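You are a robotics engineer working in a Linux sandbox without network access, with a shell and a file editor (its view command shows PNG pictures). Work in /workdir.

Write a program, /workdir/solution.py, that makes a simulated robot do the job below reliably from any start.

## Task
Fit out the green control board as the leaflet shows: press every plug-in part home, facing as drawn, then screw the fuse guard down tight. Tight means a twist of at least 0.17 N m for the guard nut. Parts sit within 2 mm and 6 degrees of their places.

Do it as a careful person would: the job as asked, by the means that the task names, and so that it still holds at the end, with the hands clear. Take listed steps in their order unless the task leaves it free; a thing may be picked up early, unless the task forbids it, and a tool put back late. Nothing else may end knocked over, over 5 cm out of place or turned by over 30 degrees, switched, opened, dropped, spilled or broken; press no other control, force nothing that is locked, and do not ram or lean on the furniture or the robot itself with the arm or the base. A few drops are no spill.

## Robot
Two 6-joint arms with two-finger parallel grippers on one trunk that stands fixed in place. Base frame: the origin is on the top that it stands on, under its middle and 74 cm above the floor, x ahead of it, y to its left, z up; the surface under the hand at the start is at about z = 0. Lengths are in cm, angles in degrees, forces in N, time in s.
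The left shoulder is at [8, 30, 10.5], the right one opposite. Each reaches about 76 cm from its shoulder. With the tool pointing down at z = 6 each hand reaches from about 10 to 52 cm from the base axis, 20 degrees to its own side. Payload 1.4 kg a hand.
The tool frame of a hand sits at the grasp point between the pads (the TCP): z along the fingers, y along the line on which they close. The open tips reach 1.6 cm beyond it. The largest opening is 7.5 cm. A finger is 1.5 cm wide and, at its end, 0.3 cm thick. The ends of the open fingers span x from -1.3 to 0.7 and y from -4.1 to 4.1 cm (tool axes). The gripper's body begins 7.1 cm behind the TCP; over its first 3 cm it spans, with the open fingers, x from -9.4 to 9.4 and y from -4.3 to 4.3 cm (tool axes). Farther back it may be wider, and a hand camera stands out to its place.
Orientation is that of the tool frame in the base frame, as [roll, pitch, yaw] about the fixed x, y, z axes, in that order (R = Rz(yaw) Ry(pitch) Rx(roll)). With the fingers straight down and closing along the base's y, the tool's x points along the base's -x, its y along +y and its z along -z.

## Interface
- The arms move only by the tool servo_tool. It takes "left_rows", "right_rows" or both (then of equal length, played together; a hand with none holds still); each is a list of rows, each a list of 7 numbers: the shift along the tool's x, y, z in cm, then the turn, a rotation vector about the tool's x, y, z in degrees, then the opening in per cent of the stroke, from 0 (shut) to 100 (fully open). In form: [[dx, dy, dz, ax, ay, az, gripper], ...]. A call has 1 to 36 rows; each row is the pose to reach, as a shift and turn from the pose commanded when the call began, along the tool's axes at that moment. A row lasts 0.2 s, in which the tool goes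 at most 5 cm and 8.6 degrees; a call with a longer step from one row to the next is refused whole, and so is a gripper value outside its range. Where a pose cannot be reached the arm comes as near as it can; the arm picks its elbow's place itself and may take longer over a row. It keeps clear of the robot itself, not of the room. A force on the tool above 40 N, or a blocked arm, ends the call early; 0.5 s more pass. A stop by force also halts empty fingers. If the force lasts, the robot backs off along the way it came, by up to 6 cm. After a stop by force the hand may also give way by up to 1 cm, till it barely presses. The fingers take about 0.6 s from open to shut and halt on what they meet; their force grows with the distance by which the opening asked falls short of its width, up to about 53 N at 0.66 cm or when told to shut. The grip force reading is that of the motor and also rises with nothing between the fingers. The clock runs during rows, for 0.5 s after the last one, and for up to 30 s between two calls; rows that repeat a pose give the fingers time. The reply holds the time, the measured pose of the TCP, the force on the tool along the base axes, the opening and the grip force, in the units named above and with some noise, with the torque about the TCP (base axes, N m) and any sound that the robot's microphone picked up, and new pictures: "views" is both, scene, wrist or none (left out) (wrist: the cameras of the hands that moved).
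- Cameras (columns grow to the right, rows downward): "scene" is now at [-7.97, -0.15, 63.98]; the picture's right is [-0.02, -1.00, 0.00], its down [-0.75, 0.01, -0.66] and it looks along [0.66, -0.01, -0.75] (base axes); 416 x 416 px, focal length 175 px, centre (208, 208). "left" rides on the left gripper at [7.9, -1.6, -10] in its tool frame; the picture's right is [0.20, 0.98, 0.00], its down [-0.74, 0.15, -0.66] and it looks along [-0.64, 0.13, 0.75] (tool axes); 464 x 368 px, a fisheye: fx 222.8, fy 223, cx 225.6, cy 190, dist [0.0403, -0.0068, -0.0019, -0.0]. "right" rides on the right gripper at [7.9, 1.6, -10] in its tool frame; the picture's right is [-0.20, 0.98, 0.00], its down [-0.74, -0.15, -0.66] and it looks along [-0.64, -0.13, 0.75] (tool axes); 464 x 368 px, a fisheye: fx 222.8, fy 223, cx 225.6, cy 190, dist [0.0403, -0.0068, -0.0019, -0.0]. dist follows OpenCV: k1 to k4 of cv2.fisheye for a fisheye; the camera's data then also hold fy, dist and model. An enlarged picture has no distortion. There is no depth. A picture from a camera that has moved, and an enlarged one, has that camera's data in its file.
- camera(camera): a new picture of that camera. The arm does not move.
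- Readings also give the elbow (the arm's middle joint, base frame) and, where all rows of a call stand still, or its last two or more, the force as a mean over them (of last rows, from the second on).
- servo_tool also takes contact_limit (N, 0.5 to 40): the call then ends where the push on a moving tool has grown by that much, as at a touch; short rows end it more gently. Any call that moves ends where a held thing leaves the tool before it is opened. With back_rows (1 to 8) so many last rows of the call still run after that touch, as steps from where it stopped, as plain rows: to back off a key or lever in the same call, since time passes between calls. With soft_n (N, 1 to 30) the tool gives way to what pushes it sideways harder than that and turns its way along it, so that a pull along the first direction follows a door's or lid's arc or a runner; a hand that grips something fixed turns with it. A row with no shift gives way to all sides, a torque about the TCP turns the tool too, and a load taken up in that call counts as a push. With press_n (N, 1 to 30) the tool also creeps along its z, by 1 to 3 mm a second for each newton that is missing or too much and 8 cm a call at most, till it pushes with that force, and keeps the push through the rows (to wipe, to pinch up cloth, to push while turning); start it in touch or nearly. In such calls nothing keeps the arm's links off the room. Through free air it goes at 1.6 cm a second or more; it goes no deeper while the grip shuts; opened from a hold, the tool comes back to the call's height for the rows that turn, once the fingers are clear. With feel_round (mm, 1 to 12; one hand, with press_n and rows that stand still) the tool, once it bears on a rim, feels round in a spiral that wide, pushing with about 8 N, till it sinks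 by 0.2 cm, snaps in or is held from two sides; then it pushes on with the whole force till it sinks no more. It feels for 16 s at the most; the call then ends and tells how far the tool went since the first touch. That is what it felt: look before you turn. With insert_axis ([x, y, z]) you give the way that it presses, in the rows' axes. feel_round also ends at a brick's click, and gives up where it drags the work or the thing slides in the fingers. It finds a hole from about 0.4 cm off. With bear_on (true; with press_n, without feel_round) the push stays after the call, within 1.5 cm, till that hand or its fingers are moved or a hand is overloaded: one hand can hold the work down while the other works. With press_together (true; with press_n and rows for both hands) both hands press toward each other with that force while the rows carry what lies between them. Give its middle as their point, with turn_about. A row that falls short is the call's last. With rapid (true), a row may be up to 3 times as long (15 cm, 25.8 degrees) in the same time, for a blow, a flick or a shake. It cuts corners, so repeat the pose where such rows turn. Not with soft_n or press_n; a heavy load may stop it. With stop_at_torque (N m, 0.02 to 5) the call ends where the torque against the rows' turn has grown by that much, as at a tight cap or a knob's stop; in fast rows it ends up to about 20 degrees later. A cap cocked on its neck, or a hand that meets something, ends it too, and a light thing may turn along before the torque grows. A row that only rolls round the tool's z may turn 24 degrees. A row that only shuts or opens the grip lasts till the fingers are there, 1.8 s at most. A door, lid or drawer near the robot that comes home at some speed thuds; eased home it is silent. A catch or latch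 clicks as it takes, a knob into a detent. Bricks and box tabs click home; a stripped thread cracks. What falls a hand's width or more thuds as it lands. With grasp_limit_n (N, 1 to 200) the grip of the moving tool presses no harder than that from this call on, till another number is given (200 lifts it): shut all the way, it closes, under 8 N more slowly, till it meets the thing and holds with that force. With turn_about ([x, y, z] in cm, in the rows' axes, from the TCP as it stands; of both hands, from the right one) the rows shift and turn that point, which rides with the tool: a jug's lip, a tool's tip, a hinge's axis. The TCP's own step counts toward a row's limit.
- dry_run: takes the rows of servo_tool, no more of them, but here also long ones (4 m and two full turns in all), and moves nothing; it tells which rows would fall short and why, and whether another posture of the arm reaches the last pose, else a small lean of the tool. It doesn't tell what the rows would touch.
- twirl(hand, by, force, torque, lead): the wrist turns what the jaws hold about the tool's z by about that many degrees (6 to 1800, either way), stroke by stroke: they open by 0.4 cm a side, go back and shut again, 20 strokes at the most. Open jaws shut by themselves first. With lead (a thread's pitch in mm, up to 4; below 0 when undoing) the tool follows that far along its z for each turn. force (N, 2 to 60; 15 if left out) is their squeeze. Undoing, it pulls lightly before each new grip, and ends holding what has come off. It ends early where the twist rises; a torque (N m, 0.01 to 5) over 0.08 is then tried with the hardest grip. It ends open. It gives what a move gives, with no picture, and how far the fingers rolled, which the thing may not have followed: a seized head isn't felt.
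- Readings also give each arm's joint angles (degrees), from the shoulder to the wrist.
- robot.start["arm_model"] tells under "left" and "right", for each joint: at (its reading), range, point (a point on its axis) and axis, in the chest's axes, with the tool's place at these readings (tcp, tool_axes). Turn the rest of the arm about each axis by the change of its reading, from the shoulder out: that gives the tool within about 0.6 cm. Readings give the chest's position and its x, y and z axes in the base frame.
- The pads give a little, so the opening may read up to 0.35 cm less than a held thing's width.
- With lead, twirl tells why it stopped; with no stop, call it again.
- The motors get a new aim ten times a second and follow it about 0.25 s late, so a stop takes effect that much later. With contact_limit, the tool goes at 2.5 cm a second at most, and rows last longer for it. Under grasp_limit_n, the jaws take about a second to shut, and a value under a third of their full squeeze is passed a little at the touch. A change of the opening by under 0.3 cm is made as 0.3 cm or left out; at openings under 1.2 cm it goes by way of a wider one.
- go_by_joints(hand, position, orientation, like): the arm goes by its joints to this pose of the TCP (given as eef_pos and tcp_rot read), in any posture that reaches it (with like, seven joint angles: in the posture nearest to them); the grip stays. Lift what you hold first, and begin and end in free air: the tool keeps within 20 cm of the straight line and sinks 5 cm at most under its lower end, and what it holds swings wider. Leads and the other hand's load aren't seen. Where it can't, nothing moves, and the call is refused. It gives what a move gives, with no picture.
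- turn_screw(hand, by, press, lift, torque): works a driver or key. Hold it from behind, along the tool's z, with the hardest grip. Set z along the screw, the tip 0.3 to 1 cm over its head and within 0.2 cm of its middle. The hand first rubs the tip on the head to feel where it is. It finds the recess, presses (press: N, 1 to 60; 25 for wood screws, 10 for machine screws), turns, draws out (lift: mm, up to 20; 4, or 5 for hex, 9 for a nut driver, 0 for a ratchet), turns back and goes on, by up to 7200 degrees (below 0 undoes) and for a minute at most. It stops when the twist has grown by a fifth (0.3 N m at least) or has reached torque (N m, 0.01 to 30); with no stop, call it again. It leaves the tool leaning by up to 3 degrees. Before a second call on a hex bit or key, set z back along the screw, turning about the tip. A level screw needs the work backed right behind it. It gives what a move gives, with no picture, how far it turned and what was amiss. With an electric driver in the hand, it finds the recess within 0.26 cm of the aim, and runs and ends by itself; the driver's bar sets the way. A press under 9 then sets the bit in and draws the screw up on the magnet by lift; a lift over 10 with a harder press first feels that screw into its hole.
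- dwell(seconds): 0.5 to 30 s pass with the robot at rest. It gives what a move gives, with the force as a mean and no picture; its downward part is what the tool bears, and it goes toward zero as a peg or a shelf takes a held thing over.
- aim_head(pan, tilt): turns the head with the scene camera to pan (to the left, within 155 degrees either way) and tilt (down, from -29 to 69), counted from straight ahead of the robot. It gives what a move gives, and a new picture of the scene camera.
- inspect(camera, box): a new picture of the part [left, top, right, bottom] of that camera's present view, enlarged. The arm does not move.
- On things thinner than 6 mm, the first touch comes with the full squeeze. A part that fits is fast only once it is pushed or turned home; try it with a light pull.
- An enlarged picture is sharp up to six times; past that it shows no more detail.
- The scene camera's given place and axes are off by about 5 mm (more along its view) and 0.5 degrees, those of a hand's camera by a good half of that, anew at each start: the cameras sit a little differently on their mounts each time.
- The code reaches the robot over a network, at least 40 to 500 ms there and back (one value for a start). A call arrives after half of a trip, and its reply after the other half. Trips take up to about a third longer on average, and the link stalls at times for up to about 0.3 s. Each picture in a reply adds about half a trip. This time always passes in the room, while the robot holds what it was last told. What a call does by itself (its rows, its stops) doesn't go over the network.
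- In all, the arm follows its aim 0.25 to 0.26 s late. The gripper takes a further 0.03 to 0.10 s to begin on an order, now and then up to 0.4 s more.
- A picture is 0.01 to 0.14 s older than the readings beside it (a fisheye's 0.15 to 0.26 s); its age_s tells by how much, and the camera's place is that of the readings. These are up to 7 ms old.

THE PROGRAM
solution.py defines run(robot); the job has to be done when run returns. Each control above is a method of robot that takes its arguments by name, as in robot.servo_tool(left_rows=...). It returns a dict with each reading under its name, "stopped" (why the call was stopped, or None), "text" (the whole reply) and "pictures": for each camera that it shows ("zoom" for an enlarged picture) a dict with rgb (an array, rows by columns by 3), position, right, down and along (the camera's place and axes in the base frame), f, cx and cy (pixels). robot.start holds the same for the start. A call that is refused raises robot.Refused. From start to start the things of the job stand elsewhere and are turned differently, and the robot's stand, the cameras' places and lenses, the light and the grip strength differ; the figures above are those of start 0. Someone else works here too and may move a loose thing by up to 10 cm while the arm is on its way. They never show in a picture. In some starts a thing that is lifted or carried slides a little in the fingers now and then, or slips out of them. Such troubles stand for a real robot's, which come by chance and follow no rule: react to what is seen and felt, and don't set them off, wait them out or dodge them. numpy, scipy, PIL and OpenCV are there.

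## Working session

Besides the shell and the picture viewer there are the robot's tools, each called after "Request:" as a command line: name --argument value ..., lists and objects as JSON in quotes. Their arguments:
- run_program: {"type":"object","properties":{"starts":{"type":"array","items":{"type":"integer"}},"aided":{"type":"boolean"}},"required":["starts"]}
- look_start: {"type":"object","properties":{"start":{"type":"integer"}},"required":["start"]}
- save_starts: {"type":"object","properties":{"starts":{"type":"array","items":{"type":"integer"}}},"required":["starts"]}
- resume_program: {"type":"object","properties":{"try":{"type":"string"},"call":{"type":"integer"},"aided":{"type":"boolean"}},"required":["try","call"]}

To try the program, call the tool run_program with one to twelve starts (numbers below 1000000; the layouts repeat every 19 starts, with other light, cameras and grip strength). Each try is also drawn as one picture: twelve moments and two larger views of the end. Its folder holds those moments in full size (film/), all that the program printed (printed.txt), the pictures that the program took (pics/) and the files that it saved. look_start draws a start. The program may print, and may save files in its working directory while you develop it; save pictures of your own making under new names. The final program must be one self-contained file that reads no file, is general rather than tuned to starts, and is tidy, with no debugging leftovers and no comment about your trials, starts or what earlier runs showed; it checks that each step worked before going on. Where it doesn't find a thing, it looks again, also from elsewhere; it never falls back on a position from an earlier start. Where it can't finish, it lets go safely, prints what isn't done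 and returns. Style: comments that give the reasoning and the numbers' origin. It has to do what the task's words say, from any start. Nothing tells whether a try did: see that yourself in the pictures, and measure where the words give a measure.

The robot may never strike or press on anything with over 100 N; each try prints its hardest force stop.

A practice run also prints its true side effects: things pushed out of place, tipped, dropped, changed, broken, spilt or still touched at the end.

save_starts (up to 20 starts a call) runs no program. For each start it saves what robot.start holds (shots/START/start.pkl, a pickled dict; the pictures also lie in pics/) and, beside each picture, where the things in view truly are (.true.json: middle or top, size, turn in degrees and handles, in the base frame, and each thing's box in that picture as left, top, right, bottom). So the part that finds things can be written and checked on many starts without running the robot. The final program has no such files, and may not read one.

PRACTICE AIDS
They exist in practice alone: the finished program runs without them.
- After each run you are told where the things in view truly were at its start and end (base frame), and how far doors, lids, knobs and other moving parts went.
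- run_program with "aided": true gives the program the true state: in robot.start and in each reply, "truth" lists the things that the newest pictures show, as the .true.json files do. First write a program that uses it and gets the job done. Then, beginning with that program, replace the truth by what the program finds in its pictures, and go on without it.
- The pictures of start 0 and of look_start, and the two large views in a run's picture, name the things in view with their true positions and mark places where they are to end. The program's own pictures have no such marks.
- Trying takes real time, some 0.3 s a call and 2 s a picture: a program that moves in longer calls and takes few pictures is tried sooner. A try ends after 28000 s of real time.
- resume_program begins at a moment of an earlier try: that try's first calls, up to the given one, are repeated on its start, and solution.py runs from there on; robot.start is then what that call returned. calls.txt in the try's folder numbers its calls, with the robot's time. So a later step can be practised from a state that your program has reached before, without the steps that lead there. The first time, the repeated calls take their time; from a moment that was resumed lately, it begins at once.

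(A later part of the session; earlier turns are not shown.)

```bash
cd /workdir; cat src/l_job.py
```

```text
# ----------------------------------------------------------------------------------------------
# The job
# ----------------------------------------------------------------------------------------------

class Job(Cell):
    def __init__(self, robot):
        super().__init__(robot)
        self.done = 0
        self.surveys = 0

    def lacking(self):
        """The parts that should be lying about."""
        names = [name for name, _ in STEPS]
        for thing in self.things:
            if thing.name in names and (not thing.loose or self.holder(thing)):
                names.remove(thing.name)
        return names

    # ------------------------------------------------------------------ taking hold

    def take(self, arm, thing, grasp):
        """Close a hand on a part that lies, or that the other hand offers. False: it lies otherwise than thought."""
        giver = self.holder(thing)
        arm.opening = float(grasp.wide)
        near, far = shift(z=-grasp.dip - 0.9), shift(z=-grasp.dip - 3)
        self.travel(arm, arm.joints_for(thing.frame @ grasp.frame @ far))
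        for look in range(2):
            others = self.around(thing.middle, thing) + [a.fingers for a in self.arms]
            views = [arm.look(carry(thing.frame, point), half + 0.5) for point, half in close_ups(thing)]
            before, expected = thing.middle, thing.frame
            same = self.follow(thing, views, thing.frame, others, (0.3, 0.3, 0.3, 2, 2, 2))
            trace("take", thing.middle - before, gap(thing.frame, expected)[1])
            if not same:
                if giver:
                    giver.grasp = replace(giver.grasp, frame=inverse(thing.frame) @ expected @ giver.grasp.frame)
                thing.sharp = False
                arm.slide(expected @ grasp.frame @ far)
                return False
            tool = thing.frame @ grasp.frame
            if look == 0 or norm(carry(inverse(arm.tool), tool[:3, 3])[:2]) > 0.08:
                arm.settle(tool @ near, tool, 0.07)
        arm.slide(tool, 0.5)
        short = carry(inverse(arm.tool), tool[:3, 3])[2]
        if short > 0.12:
            arm.lean(short * tool[:3, 2])
        trace("arrived", carry(inverse(tool), arm.tool[:3, 3]), gap(arm.tool, tool)[1], arm.force)
        if gap(arm.tool, tool)[0] > 0.35:
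            raise Trouble(f"the fingers don't get round the {thing.name}")
        reached = inverse(tool) @ arm.tool
        arm.grip(0)
        trace("shut", arm.width, grasp.width)
        if not -0.5 < arm.width - grasp.width < 0.3:
            arm.grip(grasp.wide)
            raise Trouble(f"the fingers missed the {thing.name}")
        arm.held, arm.grasp = thing, replace(grasp, frame=grasp.frame @ shift(reached[0, 3], 0, reached[2, 3]))
        if giver:
            self.let_go(giver)
        else:
            arm.slide(shift(z=3) @ arm.tool, 1.0)
            for other in self.things:
                other.sharp = False
        self.look_in_hand(arm)
        return True

    def let_go(self, arm):
        """Open a hand no more than needed, and draw it off along its fingers."""
        arm.held = None
        arm.grip(arm.grasp.wide)
        arm.slide(arm.tool @ shift(z=-arm.grasp.dip - 2), 0.9)

    def bring(self, thing, costs_at_end):
        """Get a part into a hand, with a grasp that will do for what comes then. Gives that arm and the pose's index."""
        for _ in range(7):
            holder, holds = self.holder(thing), grasps(thing.name)
            if holder:
                holds = Grasp.joined([holds, replace(holder.grasp, cost=0.0)[None]])
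            elif not thing.sharp:
                self.examine(thing, min(self.arms, key=lambda arm: norm(arm.base - thing.middle)))
            for clutter in (True, False):
                terrain = self.terrain(thing, clutter=clutter)
                starts = {arm: np.full(len(holds.cost), np.inf) if holder else pick_costs(arm, thing, holds, terrain)
                          for arm in self.arms}
                if holder:
                    starts[holder][-1] = 0
                ends = {arm: costs_at_end(arm, holds, terrain) for arm in self.arms}
                chain, joints = self.workable(thing, holds, chains(holds, starts, {a: ends[a][0] for a in ends}), terrain)
                trace("plan", thing.name, *[f"{h.name} {starts[h].min():.1f} {ends[h][0].min():.1f}" for h in ends])
                if chain:
                    break
            else:
                raise Trouble(f"no way is found to hold the {thing.name}")
            arm = chain[0][0]
            if not holder:
                self.take(arm, thing, holds[chain[0][1]])
            elif len(chain) == 1:
                return arm, ends[arm][1][-1]
            else:
                self.travel(arm, joints, terrain)
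                if self.look_in_hand(arm):
                    self.take(arm.other, thing, holds[chain[1][1]])
        raise Trouble(f"the {thing.name} doesn't come to lie well in a hand")

    def workable(self, thing, holds, options, terrain):
        """The first chain for which the arms have room, and where its first hand-over would be."""
        for cost, chain in options[:40]:
            arm, first = chain[0]
            if not self.holder(thing):
                joints = arm.joints_for(thing.frame @ holds.frame[first])
                if Bulk(arm.base, joints, holds.wide[first]).own_room(terrain) < 0.5:
                    continue
            meetings = [meeting(giver, holds[a], holds[b], terrain) for (giver, a), (_, b) in zip(chain, chain[1:])]
            if all(joints is not None for joints in meetings):
                trace("chain", cost, *[f"{h.name} w {holds.width[i]:.1f} dip {holds.dip[i]:.1f} z {holds.frame[i, :3, 2].round(1)}" for h, i in chain])
                return chain, (meetings or [None])[0]
        return None, None

    # ------------------------------------------------------------------ fitting a part

    def see_board(self, arm, seat):
        """The board's pose as this hand's camera sees it round a seat, which takes out what is left of the arm's error."""
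        place = carry(self.board.frame, seat[:3, 3])
        others = self.around(place, self.board) + [arm.fingers] + [(arm.held.shape, arm.load)] * bool(arm.held)
        fit = Fit([arm.look(place, 8)], *self.board.model, others, 0.45, (0.3, 0.3, 0.3, 0.4, 0.4, 0.4), pivot=place)
        trace_fit("seat", fit)
        trace("board off", fit.pivot - place, spin_of(fit.frame @ inverse(self.board.frame)))
        if fit.support < 0.3:
            raise Trouble("the board doesn't show round the seat")
        return fit.frame

    def put_in(self, arm, seat):
        thing = arm.held
        hover = shift(z=entry(thing.name) + 0.8) @ seat
        self.travel(arm, arm.joints_for(shift(z=1.2) @ self.board.frame @ hover @ arm.grasp.frame))
        for look in range(3):
            if not self.look_in_hand(arm):
                return False
            board = self.see_board(arm, seat)
            off = inverse(board @ hover) @ arm.load
            trace("hover", off[:3, 3], spin_of(off))
            if look and norm(off[:2, 3]) < 0.05 and norm(spin_of(off)) < 1:
                break
            arm.settle(board @ hover @ arm.grasp.frame, board @ seat @ arm.grasp.frame, 0.04)
        free = arm.force
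        arm.slide(board @ shift(z=entry(thing.name) - 0.3) @ seat @ arm.grasp.frame, 0.3)
        for _ in range(14):
            off = inverse(board @ seat) @ arm.load
            trace("push", off[:3, 3], spin_of(off), arm.force - free, arm.link.reply["text"][-150:] if "sound" in arm.link.reply["text"] or "click" in arm.link.reply["text"] else "")
            if (arm.force - free)[2] > (24 if thing.name not in ("standoff", "guard", "nut") else 5):
                break
            arm.lean(-0.6 * Z)
        trace_view("pushed", arm.look(thing.middle, 3), [(thing.shape, arm.load), (self.board.shape, board)])
        arm.relax()
        self.let_go(arm)
        board = self.see_board(arm, seat)
        fit = Fit([arm.look(carry(board @ seat, thing.shape.middle), thing.shape.reach + 1)], thing.shape, board @ seat,
                  self.around(thing.middle, thing) + [arm.fingers], 0.8, (0.03, 0.03, 0.5, 3, 3, 3))
        trace_fit("seated", fit)
        off = inverse(board @ seat) @ fit.frame
        trace("seated", off[:3, 3], spin_of(off))
        thing.frame, thing.loose = self.board.frame @ seat, False
        return True

    def step(self, name, seat):
        held = [arm.held for arm in self.arms if arm.held and arm.held.name == name]
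        lying = [thing for thing in self.things if thing.name == name and thing.loose]
        if not lying:
            raise Trouble(f"no {name} is in sight")
        thing = (held or sorted(lying, key=lambda t: self.board.distance(t.middle)))[0]
        seats = seat @ thing.shape.alike
        # A round part is fitted the way up that it is drawn, but turned as suits the hand.
        seats = seats[::2] if len(seats) > 2 else seats
        arm, index = self.bring(thing, lambda arm, holds, terrain: seat_costs(
            arm, name, self.board.frame @ seats, holds, terrain))
        return self.put_in(arm, seats[index])

    def recover(self):
        for arm in self.arms:
            if not arm.held and arm.bulk().points[:, 2].min() < CEILING:
                arm.slide(arm.tool @ shift(z=-3))
        if not any(arm.held for arm in self.arms):
            self.survey(self.lacking())

    def run(self):
        self.begin()
        self.survey(self.lacking())
        for name, seat in STEPS:
            for _ in range(4):
                trace("STEP", name, self.link.reply["clock"])
                try:
                    if self.step(name, seat):
                        break
                except Trouble as trouble:
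                    trace("TROUBLE", trouble)
                    self.recover()
            else:
                print("not done:", name)
                return
        self.park()


def run(robot):
    Job(robot).run()
```

```bash
cd /workdir; cat src/a_geometry.py src/c_models.py
```

```text
import warnings
from dataclasses import dataclass, replace
from functools import cached_property, lru_cache

import cv2
import numpy as np
from numpy.lib.stride_tricks import sliding_window_view
from scipy.linalg import block_diag
from scipy.spatial import ConvexHull
from scipy.spatial.transform import Rotation

cv2.setNumThreads(1)
CHANCE = np.random.default_rng(0)


# ----------------------------------------------------------------------------------------------
# Poses: 4 x 4 matrices, lengths in cm, angles in degrees
# ----------------------------------------------------------------------------------------------

X, Y, Z = np.eye(3)


def pose(rotation=None, place=(0, 0, 0)):
    """A pose, or many of them, from rotation matrices and places."""
    rotation = np.eye(3) if rotation is None else rotation
    out = np.zeros(np.broadcast_shapes(rotation.shape[:-2], np.shape(place)[:-1]) + (4, 4))
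    out[..., :3, :3], out[..., :3, 3], out[..., 3, 3] = rotation, place, 1
    return out


def shift(x=0.0, y=0.0, z=0.0):
    return pose(None, (x, y, z))


def spin(vector):
    """The rotation matrix of a rotation vector in degrees."""
    return cv2.Rodrigues(np.radians(np.asarray(vector, float)))[0]


def turn(vector):
    return pose(spin(vector))


def spin_of(matrix):
    """The rotation vector, in degrees, of a rotation matrix or a pose."""
    return Rotation.from_matrix(matrix[..., :3, :3]).as_rotvec(degrees=True)


def inverse(frame):
    return np.linalg.inv(frame)


def carry(frame, points):
    """Points from a frame into the outer one; with many frames, the points for each."""
    origin = frame[:3, 3] if frame.ndim == 2 else frame[..., None, :3, 3]
    return np.asarray(points, float) @ np.swapaxes(frame[..., :3, :3], -1, -2) + origin


def norm(vectors):
    return np.linalg.norm(vectors, axis=-1)


def unit(vectors):
    vectors = np.asarray(vectors, float)
    return vectors / (norm(vectors)[..., None] + 1e-12)


def angle(a, b):
    return float(np.degrees(np.arccos(np.clip(unit(a) @ unit(b), -1, 1))))


def gap(a, b):
    """Distance and angle between two poses."""
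    return norm(a[..., :3, 3] - b[..., :3, 3]), norm(spin_of(inverse(a) @ b))


def swing(a, b):
    """The shortest rotation that takes direction a to direction b."""
    axis = np.cross(a, b)
    if norm(axis) < 1e-9:
        axis = np.cross(a, X if abs(unit(a)[0]) < 0.9 else Y)
    return spin(unit(axis) * angle(a, b))


def between(a, b, shares):
    """Poses on the straight way from one to another."""
    turns = Rotation.from_rotvec(np.outer(shares, spin_of(inverse(a) @ b)), degrees=True).as_matrix()
    return pose(a[:3, :3] @ turns, a[:3, 3] + np.outer(shares, b[:3, 3] - a[:3, 3]))


def turned_about(frame, rotation, point):
    """The pose after a rotation, in the outer axes, about a point."""
    return pose(rotation, point - rotation @ point) @ frame


# ----------------------------------------------------------------------------------------------
# Shapes: every thing is a union of convex solids, which serves both for pictures and for contact
# ----------------------------------------------------------------------------------------------

class Solid:
    """The convex hull of some corners, made of one stuff; its edges may be rounded."""

    def __init__(self, corners, stuff, radius=0.0):
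        self.corners, self.stuff, self.radius = np.array(corners, float), stuff, radius
        equations = ConvexHull(self.corners).equations
        self.planes = equations[np.unique(equations.round(5) + 0.0, axis=0, return_index=True)[1]]
        on = np.abs(self.corners @ self.planes[:, :3].T + self.planes[:, 3]) < 1e-4
        faces = np.argwhere(np.triu(on.T.astype(int) @ on, 1) == 2)
        self.edges = np.array([[*np.flatnonzero(on[:, a] & on[:, b]), a, b] for a, b in faces])


def box(stuff, size, z, at=(0, 0), radius=0.0):
    """A box of this size in x and y, between two heights."""
    return Solid([(at[0] + i * size[0] / 2, at[1] + j * size[1] / 2, k)
                  for i in (-1, 1) for j in (-1, 1) for k in z], stuff, radius)


def rod(stuff, diameter, z, at=(0, 0), sides=16):
    """An upright cylinder, as a prism of the same mean width."""
    r = diameter * np.pi / (2 * sides * np.sin(np.pi / sides))
    return Solid([(at[0] + r * np.cos(a), at[1] + r * np.sin(a), k)
                  for a in np.arange(sides) * 2 * np.pi / sides for k in z], stuff)


class Shape:
    def __init__(self, solids, alike=()):
        """alike: the turns about its middle that leave it as it is."""
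        self.solids = solids
        faces = np.cumsum([0] + [len(s.planes) for s in solids])
        corners = np.cumsum([0] + [len(s.corners) for s in solids])
        self.first = faces[:-1]
        self.planes = np.vstack([s.planes for s in solids])
        self.corners = np.vstack([s.corners for s in solids])
        self.stuff = np.repeat([STUFF_INDEX[s.stuff] for s in solids], np.diff(faces))
        self.radius = np.repeat([s.radius for s in solids], np.diff(faces))
        self.edges = np.vstack([s.edges + [c, c, f, f] for s, c, f in zip(solids, corners, faces)])
        self.low, self.high = self.corners.min(0), self.corners.max(0)
        self.middle = (self.low + self.high) / 2
        self.reach = norm(self.corners - self.middle).max()
        self.alike = np.array([turned_about(np.eye(4), r, self.middle) for r in (np.eye(3), *alike)])

    def cast(self, origin, rays):
        """Distance along each ray to the first face that it meets, and that face (-1: none)."""
        distance, face = np.full(len(rays), np.inf), np.full(len(rays), -1)
        rays = rays.astype(np.float32)
        to_middle = self.middle - origin
        near = np.flatnonzero(to_middle @ to_middle - (rays @ to_middle) ** 2 < self.reach ** 2)
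        if not len(near):
            return distance, face
        slope = self.planes[:, :3].astype(np.float32) @ rays[near].T
        slope[np.abs(slope) < 1e-7] = 1e-7
        cross = (-(self.planes[:, :3] @ origin + self.planes[:, 3])).astype(np.float32)[:, None] / slope
        enter, leave = np.where(slope < 0, cross, -np.inf), np.where(slope > 0, cross, np.inf)
        for first, solid in zip(self.first, self.solids):
            rows = slice(first, first + len(solid.planes))
            t = enter[rows].max(0)
            hit = np.flatnonzero((t > 0) & (t <= leave[rows].min(0)) & (t < distance[near]))
            if len(hit):
                distance[near[hit]] = t[hit]
                face[near[hit]] = first + enter[rows][:, hit].argmax(0)
        return distance, face

    def differ(self, a, b):
        """The angle between two poses, as far as it shows."""
        traces = (a[:3, :3] * (b @ self.alike)[:, :3, :3]).sum((1, 2))
        return np.degrees(np.arccos(np.clip((traces.max() - 1) / 2, -1, 1)))

    def clearance(self, points):
        """How far each point lies outside (below 0: inside). Near corners it errs on the safe side."""
        heights = self.planes[:, :3].astype(np.float32) @ points.T.astype(np.float32)
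        heights += self.planes[:, 3:].astype(np.float32)
        return np.min([heights[f:f + len(s.planes)].max(0) for f, s in zip(self.first, self.solids)], 0)

    def skin(self, spacing):
        """Points along the edges and over the faces, about this far apart."""
        points = []
        for solid in self.solids:
            for a, b in solid.corners[solid.edges[:, :2]]:
                points.append(np.linspace(a, b, int(norm(b - a) / spacing) + 2))
            for plane in solid.planes:
                rim = solid.corners[np.abs(solid.corners @ plane[:3] + plane[3]) < 1e-4]
                axes = swing(Z, plane[:3])[:, :2]
                flat = (rim - rim[0]) @ axes
                grid = np.meshgrid(*[np.arange(a + spacing, b, spacing) for a, b in zip(flat.min(0), flat.max(0))])
                grid = rim[0] + np.stack(grid, -1).reshape(-1, 2) @ axes.T
                points.append(grid[(grid @ solid.planes[:, :3].T + solid.planes[:, 3]).max(1) < 1e-4])
        points = np.vstack(points)
        points = points[self.clearance(points) > -0.02]
        return points[np.unique(np.round(points / (0.6 * spacing)), axis=0, return_index=True)[1]]


@lru_cache(None)
def skin(shape, spacing=0.3):
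    return shape.skin(spacing)


# ----------------------------------------------------------------------------------------------
# The things of the job, as measured in close pictures. Each part's frame has the board's axes when
# it faces as the leaflet draws it (x to the right, y away, z up) and its origin on its underside.
# ----------------------------------------------------------------------------------------------

PINS = (-0.82, 0)
TURNS = [spin(a * Z) for a in range(15, 360, 15)]


def fuse(colour):
    blades = [box("steel", (0.08, 0.8), PINS, (0, y)) for y in (-0.82, 0.82)]
    return Shape([box(colour, (0.9, 2.9), (0, 2.11), radius=0.12), *blades], [spin(180 * Z)])


def plug():
    def ring(a):
        return [(r * np.cos(a), y, 1.79 + r * np.sin(a))
                for r, y in [0.73, 0] + 0.23 * np.array([(np.cos(b), np.sin(b)) for b in np.arange(6) * np.pi / 3])]
    loop = [Solid(ring(a) + ring(a + np.pi / 4), "red") for a in np.arange(4) * np.pi / 4]
    return Shape([box("red", (2.6, 1.4), (0, 1.77), radius=0.14), *loop,
                  box("steel", (0.08, 0.64), PINS, (-0.6, 0)), box("steel", (0.64, 0.08), PINS, (0.6, 0))])


def guard():
    arc = [0.5 * np.array([np.cos(a), np.sin(a)]) + (9.5, 1.6) for a in np.arange(4) * np.pi / 6]
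    plate = Solid([(i * x, j * y, z) for x, y in arc for i in (-1, 1) for j in (-1, 1) for z in (0, 0.4)], "amber")
    return Shape([plate, *[rod("hole", 0.76, (-0.01, 0.41), (x, 0), 12) for x, _ in STUDS]], [spin(180 * Z)])


STUDS = [(-8.72, 5.0), (8.72, 5.0)]
PCB_TOP, SOCKET_TOP, STUD_TOP = 1.44, 2.4, 6.0
PARTS = {
    **{f"{colour} fuse": fuse(colour) for colour in ("yellow", "green", "orange", "blue")},
    "driver": Shape([box("black", (1.82, 2.11), (0, 0.38)), box("purple", (2.0, 2.6), (0.38, 0.55)),
                     box("purple", (1.6, 1.7), (0.55, 1.83), (0, 0.25)),
                     box("white", (1.47, 0.48), (0.55, 0.71), (0, -0.98), 0.05),
                     *[box("pins", (0.08, 1.9), PINS, (x, 0)) for x in (-0.76, 0.76)]]),
    "relay": Shape([box("black", (2.8, 2.8), (0, 2.5), radius=0.12), box("white", (2.46, 0.5), (2.5, 2.51), (0, -1)),
                    box("print", (2.0, 1.4), (2.5, 2.51), (0, 0.25)), box("brass", (0.64, 0.08), PINS, (0, 0.82)),
                    *[box("brass", (0.08, 0.64), PINS, at) for at in ((0, -0.85), (-0.85, 0), (0.85, 0))]]),
    "arming plug": plug(),
    "radio": Shape([box("white", (3.4, 2.2), (0, 1.5), radius=0.14), rod("black", 0.43, (1.5, 2.94), (1.24, 0.68), 12),
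                    box("pins", (2.0, 0.08), PINS, (0, 0.5)), box("pins", (0.55, 0.08), PINS, (-0.8, -0.6))]),
    "processor": Shape([box("black", (4.35, 1.85), (0, 0.69)), box("blue", (5.57, 2.2), (0.69, 0.86)),
                        box("steel", (2.0, 1.6), (0.86, 1.19), (1.2, 0), 0.04),
                        box("black", (0.8, 0.8), (0.86, 0.96), (-0.7, 0)),
                        box("steel", (1.25, 1.08), (0.86, 1.42), (-2.26, 0), 0.1),
                        *[box("pins", (4.0, 0.08), PINS, (0, y)) for y in (-0.76, 0.76)]]),
    "standoff": Shape([rod("white", 1.3, (0, 3.4)), rod("hole", 0.64, (-0.01, 3.41), sides=12)],
                      TURNS + [r @ spin(180 * X) for r in (np.eye(3), *TURNS)]),
    "guard": guard(),
    "nut": Shape([rod("brass", 2.25, (0.5, 1.5), sides=20), rod("brass", 1.3, (0, 0.5)),
                  rod("hole", 0.66, (-0.01, 1.51), sides=12)], TURNS),
}

# The sockets in the order of the leaflet's steps: part, place on the board, size.
SOCKETS = [("yellow fuse", (-5.4, 5), (1.4, 3.3)), ("green fuse", (-1.8, 5), (1.4, 3.3)),
           ("orange fuse", (1.8, 5), (1.4, 3.3)), ("blue fuse", (5.4, 5), (1.4, 3.3)),
           *[("driver", (x, -0.2), (2.2, 2.6)) for x in (-8.8, -4.6, -0.4)],
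           *[("relay", (x, -0.2), (3.0, 3.0)) for x in (4.0, 8.8)],
           ("arming plug", (7.6, -5.4), (2.8, 1.6)), ("radio", (0.8, -5.4), (3.4, 2.2)),
           ("processor", (-6.6, -5.4), (4.8, 2.2))]
# Then the standoffs stand on the board, the guard on them and the nuts on the guard.
STEPS = ([(name, shift(*at, SOCKET_TOP)) for name, at, _ in SOCKETS]
         + [("standoff", shift(*at, PCB_TOP)) for at in STUDS] + [("guard", shift(0, STUDS[0][1], PCB_TOP + 3.4))]
         + [("nut", shift(*at, PCB_TOP + 3.8)) for at in STUDS])

FIXTURES = {
    "board": Shape([box("steel", (26, 17.2), (0, 0.6), radius=0.1), box("pcb", (22, 16.4), (PCB_TOP - 0.16, PCB_TOP)),
                    *[box("black", size, (PCB_TOP, SOCKET_TOP), at) for _, at, size in SOCKETS],
                    *[box(name.split()[0], (2.62, 2.82), (PCB_TOP, PCB_TOP + 0.01), at) for name, at, _ in SOCKETS[:4]],
                    # A stud's shank mirrors the board; only its thread shows an outline.
                    *[rod("print", 0.6, (PCB_TOP, 5), at, 8) for at in STUDS],
                    *[rod("steel", 0.6, (5, STUD_TOP), at, 12) for at in STUDS],
                    *[rod("print", 0.54, (PCB_TOP, 2.14), at, 6)
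                      for at in ((-2.2, -4), (-2.2, -6.6), (4.4, -4.6), (4.4, -6.2))]]),
    "rack": Shape([box("wood", (19.6, 22.4), (0, 1.1)),
                   *[box("pink", np.add(size, 0.45), (1.1, 2.1), at) for (_, _, size), at in zip(SOCKETS, [
                       (-6.7, 8.55), (-2.23, 8.55), (2.23, 8.55), (6.7, 8.55), (-6.08, 2.85), (0, 2.85), (6.08, 2.85),
                       (-6.28, -2.85), (0, -2.85), (6.28, -2.85), (4.55, -8.55), (-4.55, -8.55)])]]),
    "tray": Shape([box("wood", (21, 15), (0, 1.1)), *[box("cream", (1, 6), (1.1, 2.1), (x, 3.7)) for x in (-5.6, 5.6)],
                   *[rod("cream", 0.55, (1.1, 2.3), (x, -3.9), 8) for x in (-7.3, -2.3)]]),
}

# A finger's sections, from pictures by the other hand: z, its back edge in x, and its inner and
# outer face beyond half the opening. Its front edge is straight.
FIN = np.array([(1.58, -0.53, 0.03, 0.30), (0.9, -1.17, 0.03, 0.44), (-0.2, -2.16, 0.05, 0.60),
                (-2.2, -3.97, 0.18, 1.15), (-3.7, -5.37, 0.27, 1.83), (-5.2, -9.3, 0.34, 2.38), (-6.4, -9.6, 0.4, 2.46)])
FIN_FRONT, TIP, STROKE = 0.53, 1.58, 7.5


@lru_cache(None)
def fingers(opening):
    solids = []
    for side in (-1, 1):
        rings = [[(x, side * (opening / 2 + y), z) for x in (FIN_FRONT, back) for y in faces] for z, back, *faces in FIN]
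        solids += [Solid(a + b, "finger") for a, b in zip(rings, rings[1:])]
    return Shape(solids)
```

```bash
cd /workdir; cat src/d_vision.py
```

```text
# ----------------------------------------------------------------------------------------------
# Fitting shapes to pictures
# ----------------------------------------------------------------------------------------------

class View:
    """An enlarged (pinhole) picture, the pose of its camera and the colour of the mat in it."""

    def __init__(self, picture, camera, grey, mat="mat"):
        self.picture, self.camera, self.f, self.mat = picture, camera, picture["f"], STUFF_INDEX[mat]
        self.close = mat == "mat"
        self.centre = np.array([picture["cx"], picture["cy"]]) - 0.5
        self.rgb = cv2.GaussianBlur(picture["rgb"].astype(np.float32), (0, 0), 0.7) / np.float32(grey)
        self.size = np.array(self.rgb.shape[1::-1])
        # The root evens out the contrast of edges between dark and between bright things.
        self.tone = np.sqrt(self.rgb + 0.03)

    @property
    def eye(self):
        return self.camera[:3, 3]

    def project(self, points):
        local = (points - self.eye) @ self.camera[:3, :3]
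        return self.f * local[..., :2] / np.maximum(local[..., 2:], 0.5) + self.centre

    def rays(self, pixels):
        flat = (np.asarray(pixels, float) - self.centre) / self.f
        return unit(np.concatenate([flat, np.ones_like(flat[..., :1])], -1)) @ self.camera[:3, :3].T

    def inside(self, pixels, margin=0):
        return ((pixels >= margin) & (pixels <= self.size - 1 - margin)).all(-1)

    def scale(self, point):
        """Pixels per cm at a point."""
        return self.f / max((point - self.eye) @ self.camera[:3, 2], 1.0)

    def on_level(self, pixels, height=0.0):
        """Where the rays of these pixels meet a level plane."""
        rays = self.rays(pixels)
        return self.eye + rays * (height - self.eye[2]) / np.minimum(rays[..., 2:], -0.01)

    def cast(self, pixels, things):
        """For each pixel: distance, thing, face and stuff of what it shows (-1 for none)."""
        rays = self.rays(pixels)
        distance = np.full(len(rays), np.inf)
        which, face, stuff = np.full((3, len(rays)), -1)
        for i, (shape, frame) in enumerate(things):
            d, f = shape.cast(carry(inverse(frame), self.eye), rays @ frame[:3, :3])
            nearer = d < distance
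            distance[nearer], which[nearer], face[nearer] = d[nearer], i, f[nearer]
            stuff[nearer] = shape.stuff[f[nearer]]
        return distance, which, face, stuff


def sample(image, pixels):
    """The image at these points, between its pixels."""
    pixels = pixels.astype(np.float32)
    flat = pixels.reshape(len(pixels), -1, 2)
    out = cv2.remap(image, flat[..., 0], flat[..., 1], cv2.INTER_LINEAR, borderMode=cv2.BORDER_REPLICATE)
    return out.reshape(pixels.shape[:-1] + image.shape[2:])


class Outline:
    """Points on those edges of a shape that a view shows, with the stuff to either side."""

    def __init__(self, view, shape, frame, others=(), spacing=7.0):
        self.view = view
        eye = carry(inverse(frame), view.eye)
        front = shape.planes[:, :3] @ eye + shape.planes[:, 3] > 0
        edges = shape.edges[front[shape.edges[:, 2:]].any(1)]
        normals = shape.planes[edges[:, 2:], :3]
        rim = ~front[edges[:, 2:]].all(1)
        # The facets of a cylinder meet at a small angle and show only as its outline.
        keep = rim | ((normals[:, 0] * normals[:, 1]).sum(1) < 0.8)
        edges, normals, rim = edges[keep], normals[keep], rim[keep]
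        ends = view.project(carry(frame, shape.corners[edges[:, :2]]))
        count = np.minimum(norm(ends[:, 1] - ends[:, 0]) / spacing + 0.6, 150).astype(int)
        which = np.repeat(np.arange(len(edges)), count)
        along = (np.arange(len(which)) - np.repeat(np.cumsum(count) - count, count) + 0.5) / count[which]
        edges, normals, rim = edges[which], normals[which], rim[which]
        start, run = shape.corners[edges[:, 0]], shape.corners[edges[:, 1]] - shape.corners[edges[:, 0]]
        points, radius = start + along[:, None] * run, shape.radius[edges[:, 2]]
        pixels = view.project(carry(frame, points))
        keep = view.inside(pixels, 4) & (np.minimum(along, 1 - along) * norm(run) >= radius)
        keep &= (carry(frame, points) - view.eye) @ view.camera[:3, 2] > 2
        edges, normals, rim, points, radius, pixels, run, along = (
            a[keep] for a in (edges, normals, rim, points, radius, pixels, run, along))
        tangent = unit(view.project(carry(frame, points + 0.01 * unit(run))) - pixels)
        across = tangent[:, ::-1] * [1, -1]
        # What lies a little to each side tells whether the edge shows, and between which stuffs.
        sides = np.concatenate([pixels - 1.3 * across, pixels + 1.3 * across])
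        distance, thing, face, stuff = (a.reshape(2, -1) for a in view.cast(sides, [(shape, frame), *others]))
        face = np.where(thing == 0, face, -1)
        own = (face == edges[:, 2]) | (face == edges[:, 3])
        own |= (thing == 0) & (np.abs(distance - norm(points - eye)) < 0.12)
        hidden = (distance < norm(points - eye) - 0.4) & ~own
        alike = (thing == 0).all(0) & (stuff[0] == stuff[1])
        flush = alike & ((shape.planes[face[0], :3] * shape.planes[face[1], :3]).sum(1) > 0.8)
        keep = own.any(0) & ~hidden.any(0) & ~flush & ~PATCHY[shape.stuff[edges[:, 2]]]
        # A rounded edge shows inside the sharp one: where the ray grazes it, or halfway round.
        outward = normals.sum(1)
        graze = unit(np.cross(run, points - eye))
        graze *= np.sign((graze * outward).sum(1))[:, None]
        self.inset = (radius[:, None] * (np.where(rim[:, None], graze, unit(outward)) - outward))[keep]
        self.points, self.across = points[keep] + self.inset, across[keep]
        self.stuff = np.where(PATCHY[stuff], -1, stuff)[:, keep]
        self.edges, self.along, self.run = edges[keep], along[keep], unit(run[keep])
        self.weight = np.where(stuff[0] == stuff[1], np.where(radius > 0, 0.25, 0.4), 1.0)[keep]
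        self.weight[(PATCHY[stuff] & (stuff >= 0)).any(0)[keep]] *= 0.3

    def seek(self, frame, reach, vote=False):
        """Search across each edge, this many pixels to either side, for the likeliest step in colour.

        With vote, the steps first agree on one shift of the whole outline, which keeps an edge from
        settling on a gleam or shadow that happens to be near.
        """
        view = self.view
        pixels = view.project(carry(frame, self.points))
        steps = np.arange(-int(reach) - 4, int(reach) + 5)
        line = pixels[:, None] + steps[:, None] * self.across[:, None]
        aside = 1.5 * self.across[:, None, ::-1] * [1, -1]
        tone = (sample(view.tone, line - aside) + sample(view.tone, line) + sample(view.tone, line + aside)) / 3
        step = norm(tone[:, 2:] - tone[:, :-2])
        left, step, right = step[:, 2:-4], step[:, 3:-3], step[:, 4:-2]
        tints = tint(np.maximum(tone ** 2 - 0.03, 0))
        fit = 0
        for side, (near, far) in enumerate([(slice(1, -7), slice(7, -1)), (slice(7, -1), slice(1, -7))]):
            known = self.stuff[side] >= 0
            like = np.maximum(likeness(tints, self.stuff[side][:, None], view.close), -3)
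            # Where nothing is known behind an outline, the stuff should at least end there.
            ends = (self.stuff[1 - side] < 0)[:, None] * -0.4 * (like[:, far] + 3)
            fit = fit + known[:, None] * (like[:, near] + ends)
        steps = steps[4:-4]
        peak = (step >= left) & (step >= right) & (step >= 0.014) & view.inside(line[:, 4:-4], 2)
        trust = peak * np.minimum(step / 0.05, 1) * np.exp(0.6 * fit)
        away = steps / reach
        if vote:
            votes = cv2.dilate(np.float32(trust * np.sqrt(np.minimum(step, 0.25))), np.ones((1, 2 * int(reach / 8) + 1)))
            shifts = grid(17, int(reach) / 8).reshape(-1, 2)
            shifts = shifts[norm(shifts) <= int(reach)]
            columns = np.rint(self.across @ shifts.T).astype(int) + int(reach)
            tally = self.weight @ np.take_along_axis(cv2.blur(votes, (2 * int(reach / 12) + 1, 1)), columns, 1)
            agreed = shifts[(tally * (1 - 0.15 * (norm(shifts) / reach) ** 2)).argmax()]
            away = 2 * (steps - (self.across @ agreed)[:, None]) / reach
        score = np.where(peak, np.log(np.minimum(step, 0.25) + 0.01) + fit - 1.5 * away ** 2, -np.inf)
        best = np.arange(len(score)), score.argmax(1)
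        bend = left[best] - 2 * step[best] + right[best]
        offset = steps[best[1]] + np.clip(0.5 * (left[best] - right[best]) / np.minimum(bend, -1e-6), -0.5, 0.5)
        self.found = pixels + offset[:, None] * self.across
        self.trust = trust[best]

    def misses(self, frame):
        return ((self.found - self.view.project(carry(frame, self.points))) * self.across).sum(1)

    def borne(self, frame):
        """From 0 to 1: how well the picture bears each point out."""
        return np.minimum(2 * self.trust, 1) * np.exp(-(self.misses(frame) / 2.0) ** 2)

    def slopes(self, frame, pivot):
        """How each point moves across its edge for a shift (cm) and a turn (degrees) about the pivot."""
        view, points = self.view, carry(frame, self.points)
        local = (points - view.eye) @ view.camera[:3, :3]
        deep = -(self.across * local[:, :2]).sum(1) / local[:, 2]
        pull = np.column_stack([self.across, deep]) * (view.f / local[:, 2:]) @ view.camera[:3, :3].T
        return np.hstack([pull, np.radians(np.cross(points - pivot, pull))])


class Fit:
    """The pose of a shape that best explains the edges in some views.

    The search starts reach (cm) wide and narrows to about a pixel. The guess also acts as a prior,
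    with these spreads (cm, degrees) along the given axes. With slack (cm), each view may see the
    shape that much shifted, as the arm's place is known no better. support is the share of the
    shape's edges that the views bear out.
    """

    def __init__(self, views, shape, guess, others=(), reach=0.3, spread=(1, 1, 1, 15, 15, 15), axes=None,
                 pivot=None, slack=1e-4, spacing=7.0):
        frame, nudges = guess, np.zeros((len(views), 3))
        pivot = shape.middle if pivot is None else carry(inverse(guess), pivot)
        whiten = np.kron(np.eye(2), (np.eye(3) if axes is None else axes).T) / np.array(spread, float)[:, None]
        normal = prior = block_diag(whiten.T @ whiten, np.eye(nudges.size) / slack ** 2)
        widest = [max(reach * view.scale(carry(guess, pivot)), 3) for view in views]
        stages = 2 + int(np.log(max(widest) / 2.5) / np.log(1.8) + 0.3)
        for stage, reaches in enumerate(np.geomspace(widest, np.full(len(views), 2.5), stages)):
            outlines = [Outline(v, shape, shift(*n) @ frame, others, spacing) for v, n in zip(views, nudges)]
            seen = [(i, outline) for i, outline in enumerate(outlines) if len(outline.points)]
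            for i, outline in seen:
                outline.seek(shift(*nudges[i]) @ frame, reaches[i], stage == 0 and reaches[i] > 5)
            for narrowing in (0.6, 0.4, 0.28):
                point = carry(frame, pivot)
                drift = np.r_[point - carry(guess, pivot), spin_of(frame[:3, :3] @ guess[:3, :3].T), nudges.ravel()]
                normal, pull = prior.copy(), -prior @ drift
                for i, outline in seen:
                    miss, width = outline.misses(shift(*nudges[i]) @ frame), narrowing * reaches[i]
                    slopes = outline.slopes(frame, point)
                    slopes = np.hstack([slopes, np.kron(np.eye(len(views))[i], slopes[:, :3])])
                    # Neighbours on an edge err alike, so each counts as if it were good to 1.5 pixels only.
                    w = outline.weight * outline.trust / (1 + (miss / width) ** 2) ** 2 / max(1.5, 0.4 * width) ** 2
                    normal += slopes.T * w @ slopes
                    pull += slopes.T @ (w * miss)
                step = np.linalg.solve(normal, pull)
                frame = shift(*step[:3]) @ turned_about(frame, spin(step[3:6]), point)
                nudges += step[6:].reshape(-1, 3)
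        self.views, self.shape, self.others = views, shape, others
        self.frame, self.frames = frame, [shift(*nudge) @ frame for nudge in nudges]
        self.pivot, self.covariance = carry(frame, pivot), np.linalg.inv(normal)[:6, :6]
        self.count = sum(outline.weight @ outline.borne(self.frames[i]) for i, outline in seen)
        self.support = self.count / (sum(outline.weight.sum() for _, outline in seen) + 3)

    @cached_property
    def merit(self):
        """What speaks for the pose, in square cm a view: colours and edges that show, less those that don't."""
        total = 0.0
        for view, frame in zip(self.views, self.frames):
            middle = carry(frame, self.shape.middle)
            axes = swing(view.camera[:3, 2], middle - view.eye) @ view.camera[:3, :2]
            pixels = view.project(middle + grid(int(self.shape.reach / 0.04), 0.08).reshape(-1, 2) @ axes.T)
            distance, _, _, stuff = view.cast(pixels, [(self.shape, frame)])
            pixels, distance, stuff = (a[(stuff >= 0) & view.inside(pixels, 2)] for a in (pixels, distance, stuff))
            beyond, _, _, behind = view.cast(pixels, self.others)
            shown = distance < beyond + 0.3
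            if shown.any():
                colours = sample(view.rgb, pixels[shown])
                total += 0.08 ** 2 * evidence(view, colours, [stuff[shown]], behind[shown]).sum()
            outline = Outline(view, self.shape, frame, self.others, 0.08 * view.scale(middle))
            if len(outline.points):
                outline.seek(frame, 3)
                total += 0.08 * 0.3 * outline.weight @ (outline.borne(frame) - 0.3)
        return total / len(self.views)


def grid(count, step):
    """A square of points about 0, as rows by columns by (x, y)."""
    line = (np.arange(count) - (count - 1) / 2) * step
    return np.stack(np.meshgrid(line, line), -1)


def edge_field(image, contrast):
    """Each edge as (cos, sin) of twice its direction, so that crossing edges cancel."""
    gx, gy = (cv2.Sobel(image, cv2.CV_32F, *d, scale=1 / 8) for d in ((1, 0), (0, 1)))
    strength = (gx * gx + gy * gy).sum(-1, keepdims=True)
    return np.stack([(gx * gx - gy * gy).sum(-1), 2 * (gx * gy).sum(-1)], -1) / (strength + contrast ** 2)


class Gallery:
    """Coarse pictures of a shape from all round, to find its pose where nothing is known of it."""

    CELL, FINE, SIDES, ROLLS = 0.2, 3, 200, 24

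    def __init__(self, shape):
        self.shape, self.stuffs = shape, np.unique(shape.stuff)
        self.cells = int(2 * shape.reach / self.CELL) + 1
        k = np.arange(self.SIDES) + 0.5
        height, around = 1 - 2 * k / self.SIDES, k * np.pi * (3 - np.sqrt(5))
        flat = np.sqrt(1 - height ** 2)
        self.cameras = [swing(Z, d) for d in np.c_[flat * np.cos(around), flat * np.sin(around), height]]
        size = self.cells * self.FINE
        rays = unit(np.dstack([grid(size, self.CELL / self.FINE), np.full((size, size), 18.0)]).reshape(-1, 3))
        pictures = []
        for camera in self.cameras:
            face = shape.cast(shape.middle - 18.0 * camera[:, 2], rays @ camera.T)[1].reshape(size, size)
            cover = ((shape.stuff[face][..., None] == self.stuffs) & (face >= 0)[..., None]).astype(np.float32)
            sharp = cover[..., ~PATCHY[self.stuffs]]
            shading = (0.15 * shape.planes[face, :3] * sharp.sum(-1, keepdims=True)).astype(np.float32)
            edges = edge_field(cv2.GaussianBlur(np.dstack([sharp, shading]), (0, 0), 0.8), 0.12)
            pictures.append(self.shrunk(np.dstack([cover, edges])).ravel())
        self.pictures = np.array(pictures)

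    def shrunk(self, image):
        size = len(image) // self.FINE
        return image.reshape(size, self.FINE, size, self.FINE, -1).mean((1, 3))

    def guesses(self, view, place, span, others, count):
        """The best few distinct poses, with the shape's middle within span of a place."""
        camera = swing(view.camera[:3, 2], place - view.eye) @ view.camera[:3, :3]
        stride, steps = 1, int(span / self.CELL)
        if steps > 5:
            stride, steps = 2, steps // 2
        size = (self.cells + 2 * steps * stride) * self.FINE
        pitch, wide = self.CELL / self.FINE, int(size * 1.42) // 2 * 2
        pixels = view.project(place + grid(wide, pitch) @ camera[:, :2].T)
        blur = max(0.4 * pitch * view.scale(place), 0.1)
        rgb = sample(cv2.GaussianBlur(view.rgb, (0, 0), blur), pixels)
        distance, _, _, behind = (np.kron(a.reshape(wide // 2, -1), np.ones((2, 2), int))
                                  for a in view.cast(pixels[::2, ::2].reshape(-1, 2), others))
        hidden = distance < norm(place - view.eye) - 1.2
        clear = view.inside(pixels, 2) & (cv2.dilate(hidden.astype(np.uint8), np.ones((5, 5))) == 0)
        # An edge counts three times as much as a cell of the right colour.
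        edges = 3 * edge_field(np.sqrt(rgb + 0.03), 0.025)
        field = np.dstack([*evidence(view, rgb, self.stuffs, behind), edges]) * clear[..., None]
        field = [np.ascontiguousarray(f, np.float32) for f in np.moveaxis(field, -1, 0)]
        found = []
        for roll in np.arange(self.ROLLS) * 360 / self.ROLLS:
            points = grid(size, 1) @ spin(roll * Z)[:2, :2].T + (wide - 1) / 2
            turned = self.shrunk(np.dstack([sample(f, points) for f in field]))
            turned[..., -2:] = turned[..., -2:] @ spin(2 * roll * Z)[:2, :2]
            windows = sliding_window_view(turned, (self.cells, self.cells), (0, 1))[::stride, ::stride]
            scores = self.pictures @ np.moveaxis(windows, 2, -1).reshape(-1, self.pictures.shape[1]).T
            offsets = grid(2 * steps + 1, stride * self.CELL).reshape(-1, 2)[scores.argmax(1)]
            found += [(score, side, roll, offset) for side, (score, offset) in enumerate(zip(scores.max(1), offsets))]
        frames = []
        for _, side, roll, offset in sorted(found, key=lambda f: -f[0])[:40 * count]:
            rolled = camera @ spin(roll * Z)
            frame = pose(rolled @ self.cameras[side].T, place + rolled[:, :2] @ offset) @ shift(*-self.shape.middle)
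            if all(self.shape.differ(frame, other) > 24 for other in frames):
                frames.append(frame)
                if len(frames) == count:
                    break
        return frames


@lru_cache(None)
def gallery(shape):
    return Gallery(shape)


def grounded(shape, frame, eye, terrain):
    """The pose that looks the same from the eye, with the shape resting on the terrain."""
    shifts = np.outer(np.arange(-3, 3.01, 0.1), unit(carry(frame, shape.middle) - eye))
    over = terrain.over(carry(frame, skin(shape)) + shifts[:, None], -0.2).min(1)
    return shift(*shifts[np.argmax(over <= 0)]) @ frame if over[0] > 0 >= over[-1] else frame


def recognise(views, shape, place, span, others, seeds=(), count=8, slack=1e-4, depth=1.5, terrain=None):
    """The best fit of a shape whose middle lies within span of a place, however it is turned.

    A gallery tells nothing of distance, so a thing that lies on a terrain is tried there.
    """
    guesses = list(seeds)
    for view in views:
        frames = gallery(shape).guesses(view, place, span, others, count)
        if terrain:
            frames = [grounded(shape, frame, view.eye, terrain) for frame in frames] + frames[:2 * len(views) - 2]
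        guesses += frames
    fits = [Fit(views, shape, guess, others, 0.3 if len(views) == 1 else 0.5, (1.5, 1.5, depth, 20, 20, 20),
                swing(Z, place - views[0].eye), slack=slack, spacing=max(0.15 * views[0].scale(place), 2.5))
            for guess in guesses]
    return max(fits, key=lambda fit: fit.merit)


def find_flat(view, shape, stuffs, others, around=(35, 0), span=(40, 80), yaws=range(0, 360, 5)):
    """The pose of a big thing that lies flat, by laying its top view over that of the table."""
    cell, cells = 0.4, int(2 * shape.reach / 0.4) + 8
    height = shape.solids[0].corners[:, 2].max()
    spots = grid(cells, cell).reshape(-1, 2)
    face = shape.cast(200 * Z, unit(np.c_[spots, np.full(len(spots), height - 200)]))[1].reshape(cells, cells)
    # Round the thing its main stuff has to end, or any large patch of that colour would do.
    rim = (cv2.dilate((face >= 0).astype(np.uint8), np.ones((9, 9))) > 0) & (face < 0)
    tops = [((shape.stuff[face] == STUFF_INDEX[group[0]]) & (face >= 0)).astype(np.float32) for group in stuffs]
    tops[0] -= rim
    axes = [np.arange(a - s - cells * cell / 2, a + s + cells * cell / 2, cell) for a, s in zip(around, span)]
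    points = np.stack(np.meshgrid(*axes, [height]), -1)[:, :, 0]
    pixels = view.project(points)
    shown = view.inside(pixels) & (view.cast(pixels.reshape(-1, 2), others)[1] < 0).reshape(pixels.shape[:2])
    tints = tint(sample(view.rgb, pixels))
    maps = [np.float32(shown * (np.exp(np.max([likeness(tints, STUFF_INDEX[s]) for s in group], 0)) - 0.4))
            for group in stuffs]
    best = -np.inf, None
    for yaw in yaws:
        spots = grid(cells, 1) @ spin(yaw * Z)[:2, :2] + (cells - 1) / 2
        scores = sum(cv2.matchTemplate(seen, sample(top, spots), cv2.TM_CCORR) for seen, top in zip(maps, tops))
        if scores.max() > best[0]:
            row, column = np.unravel_index(scores.argmax(), scores.shape)
            best = scores.max(), pose(spin(yaw * Z), (*points[row, column, :2] + (cells - 1) * cell / 2, 0))
    return best[1]
```

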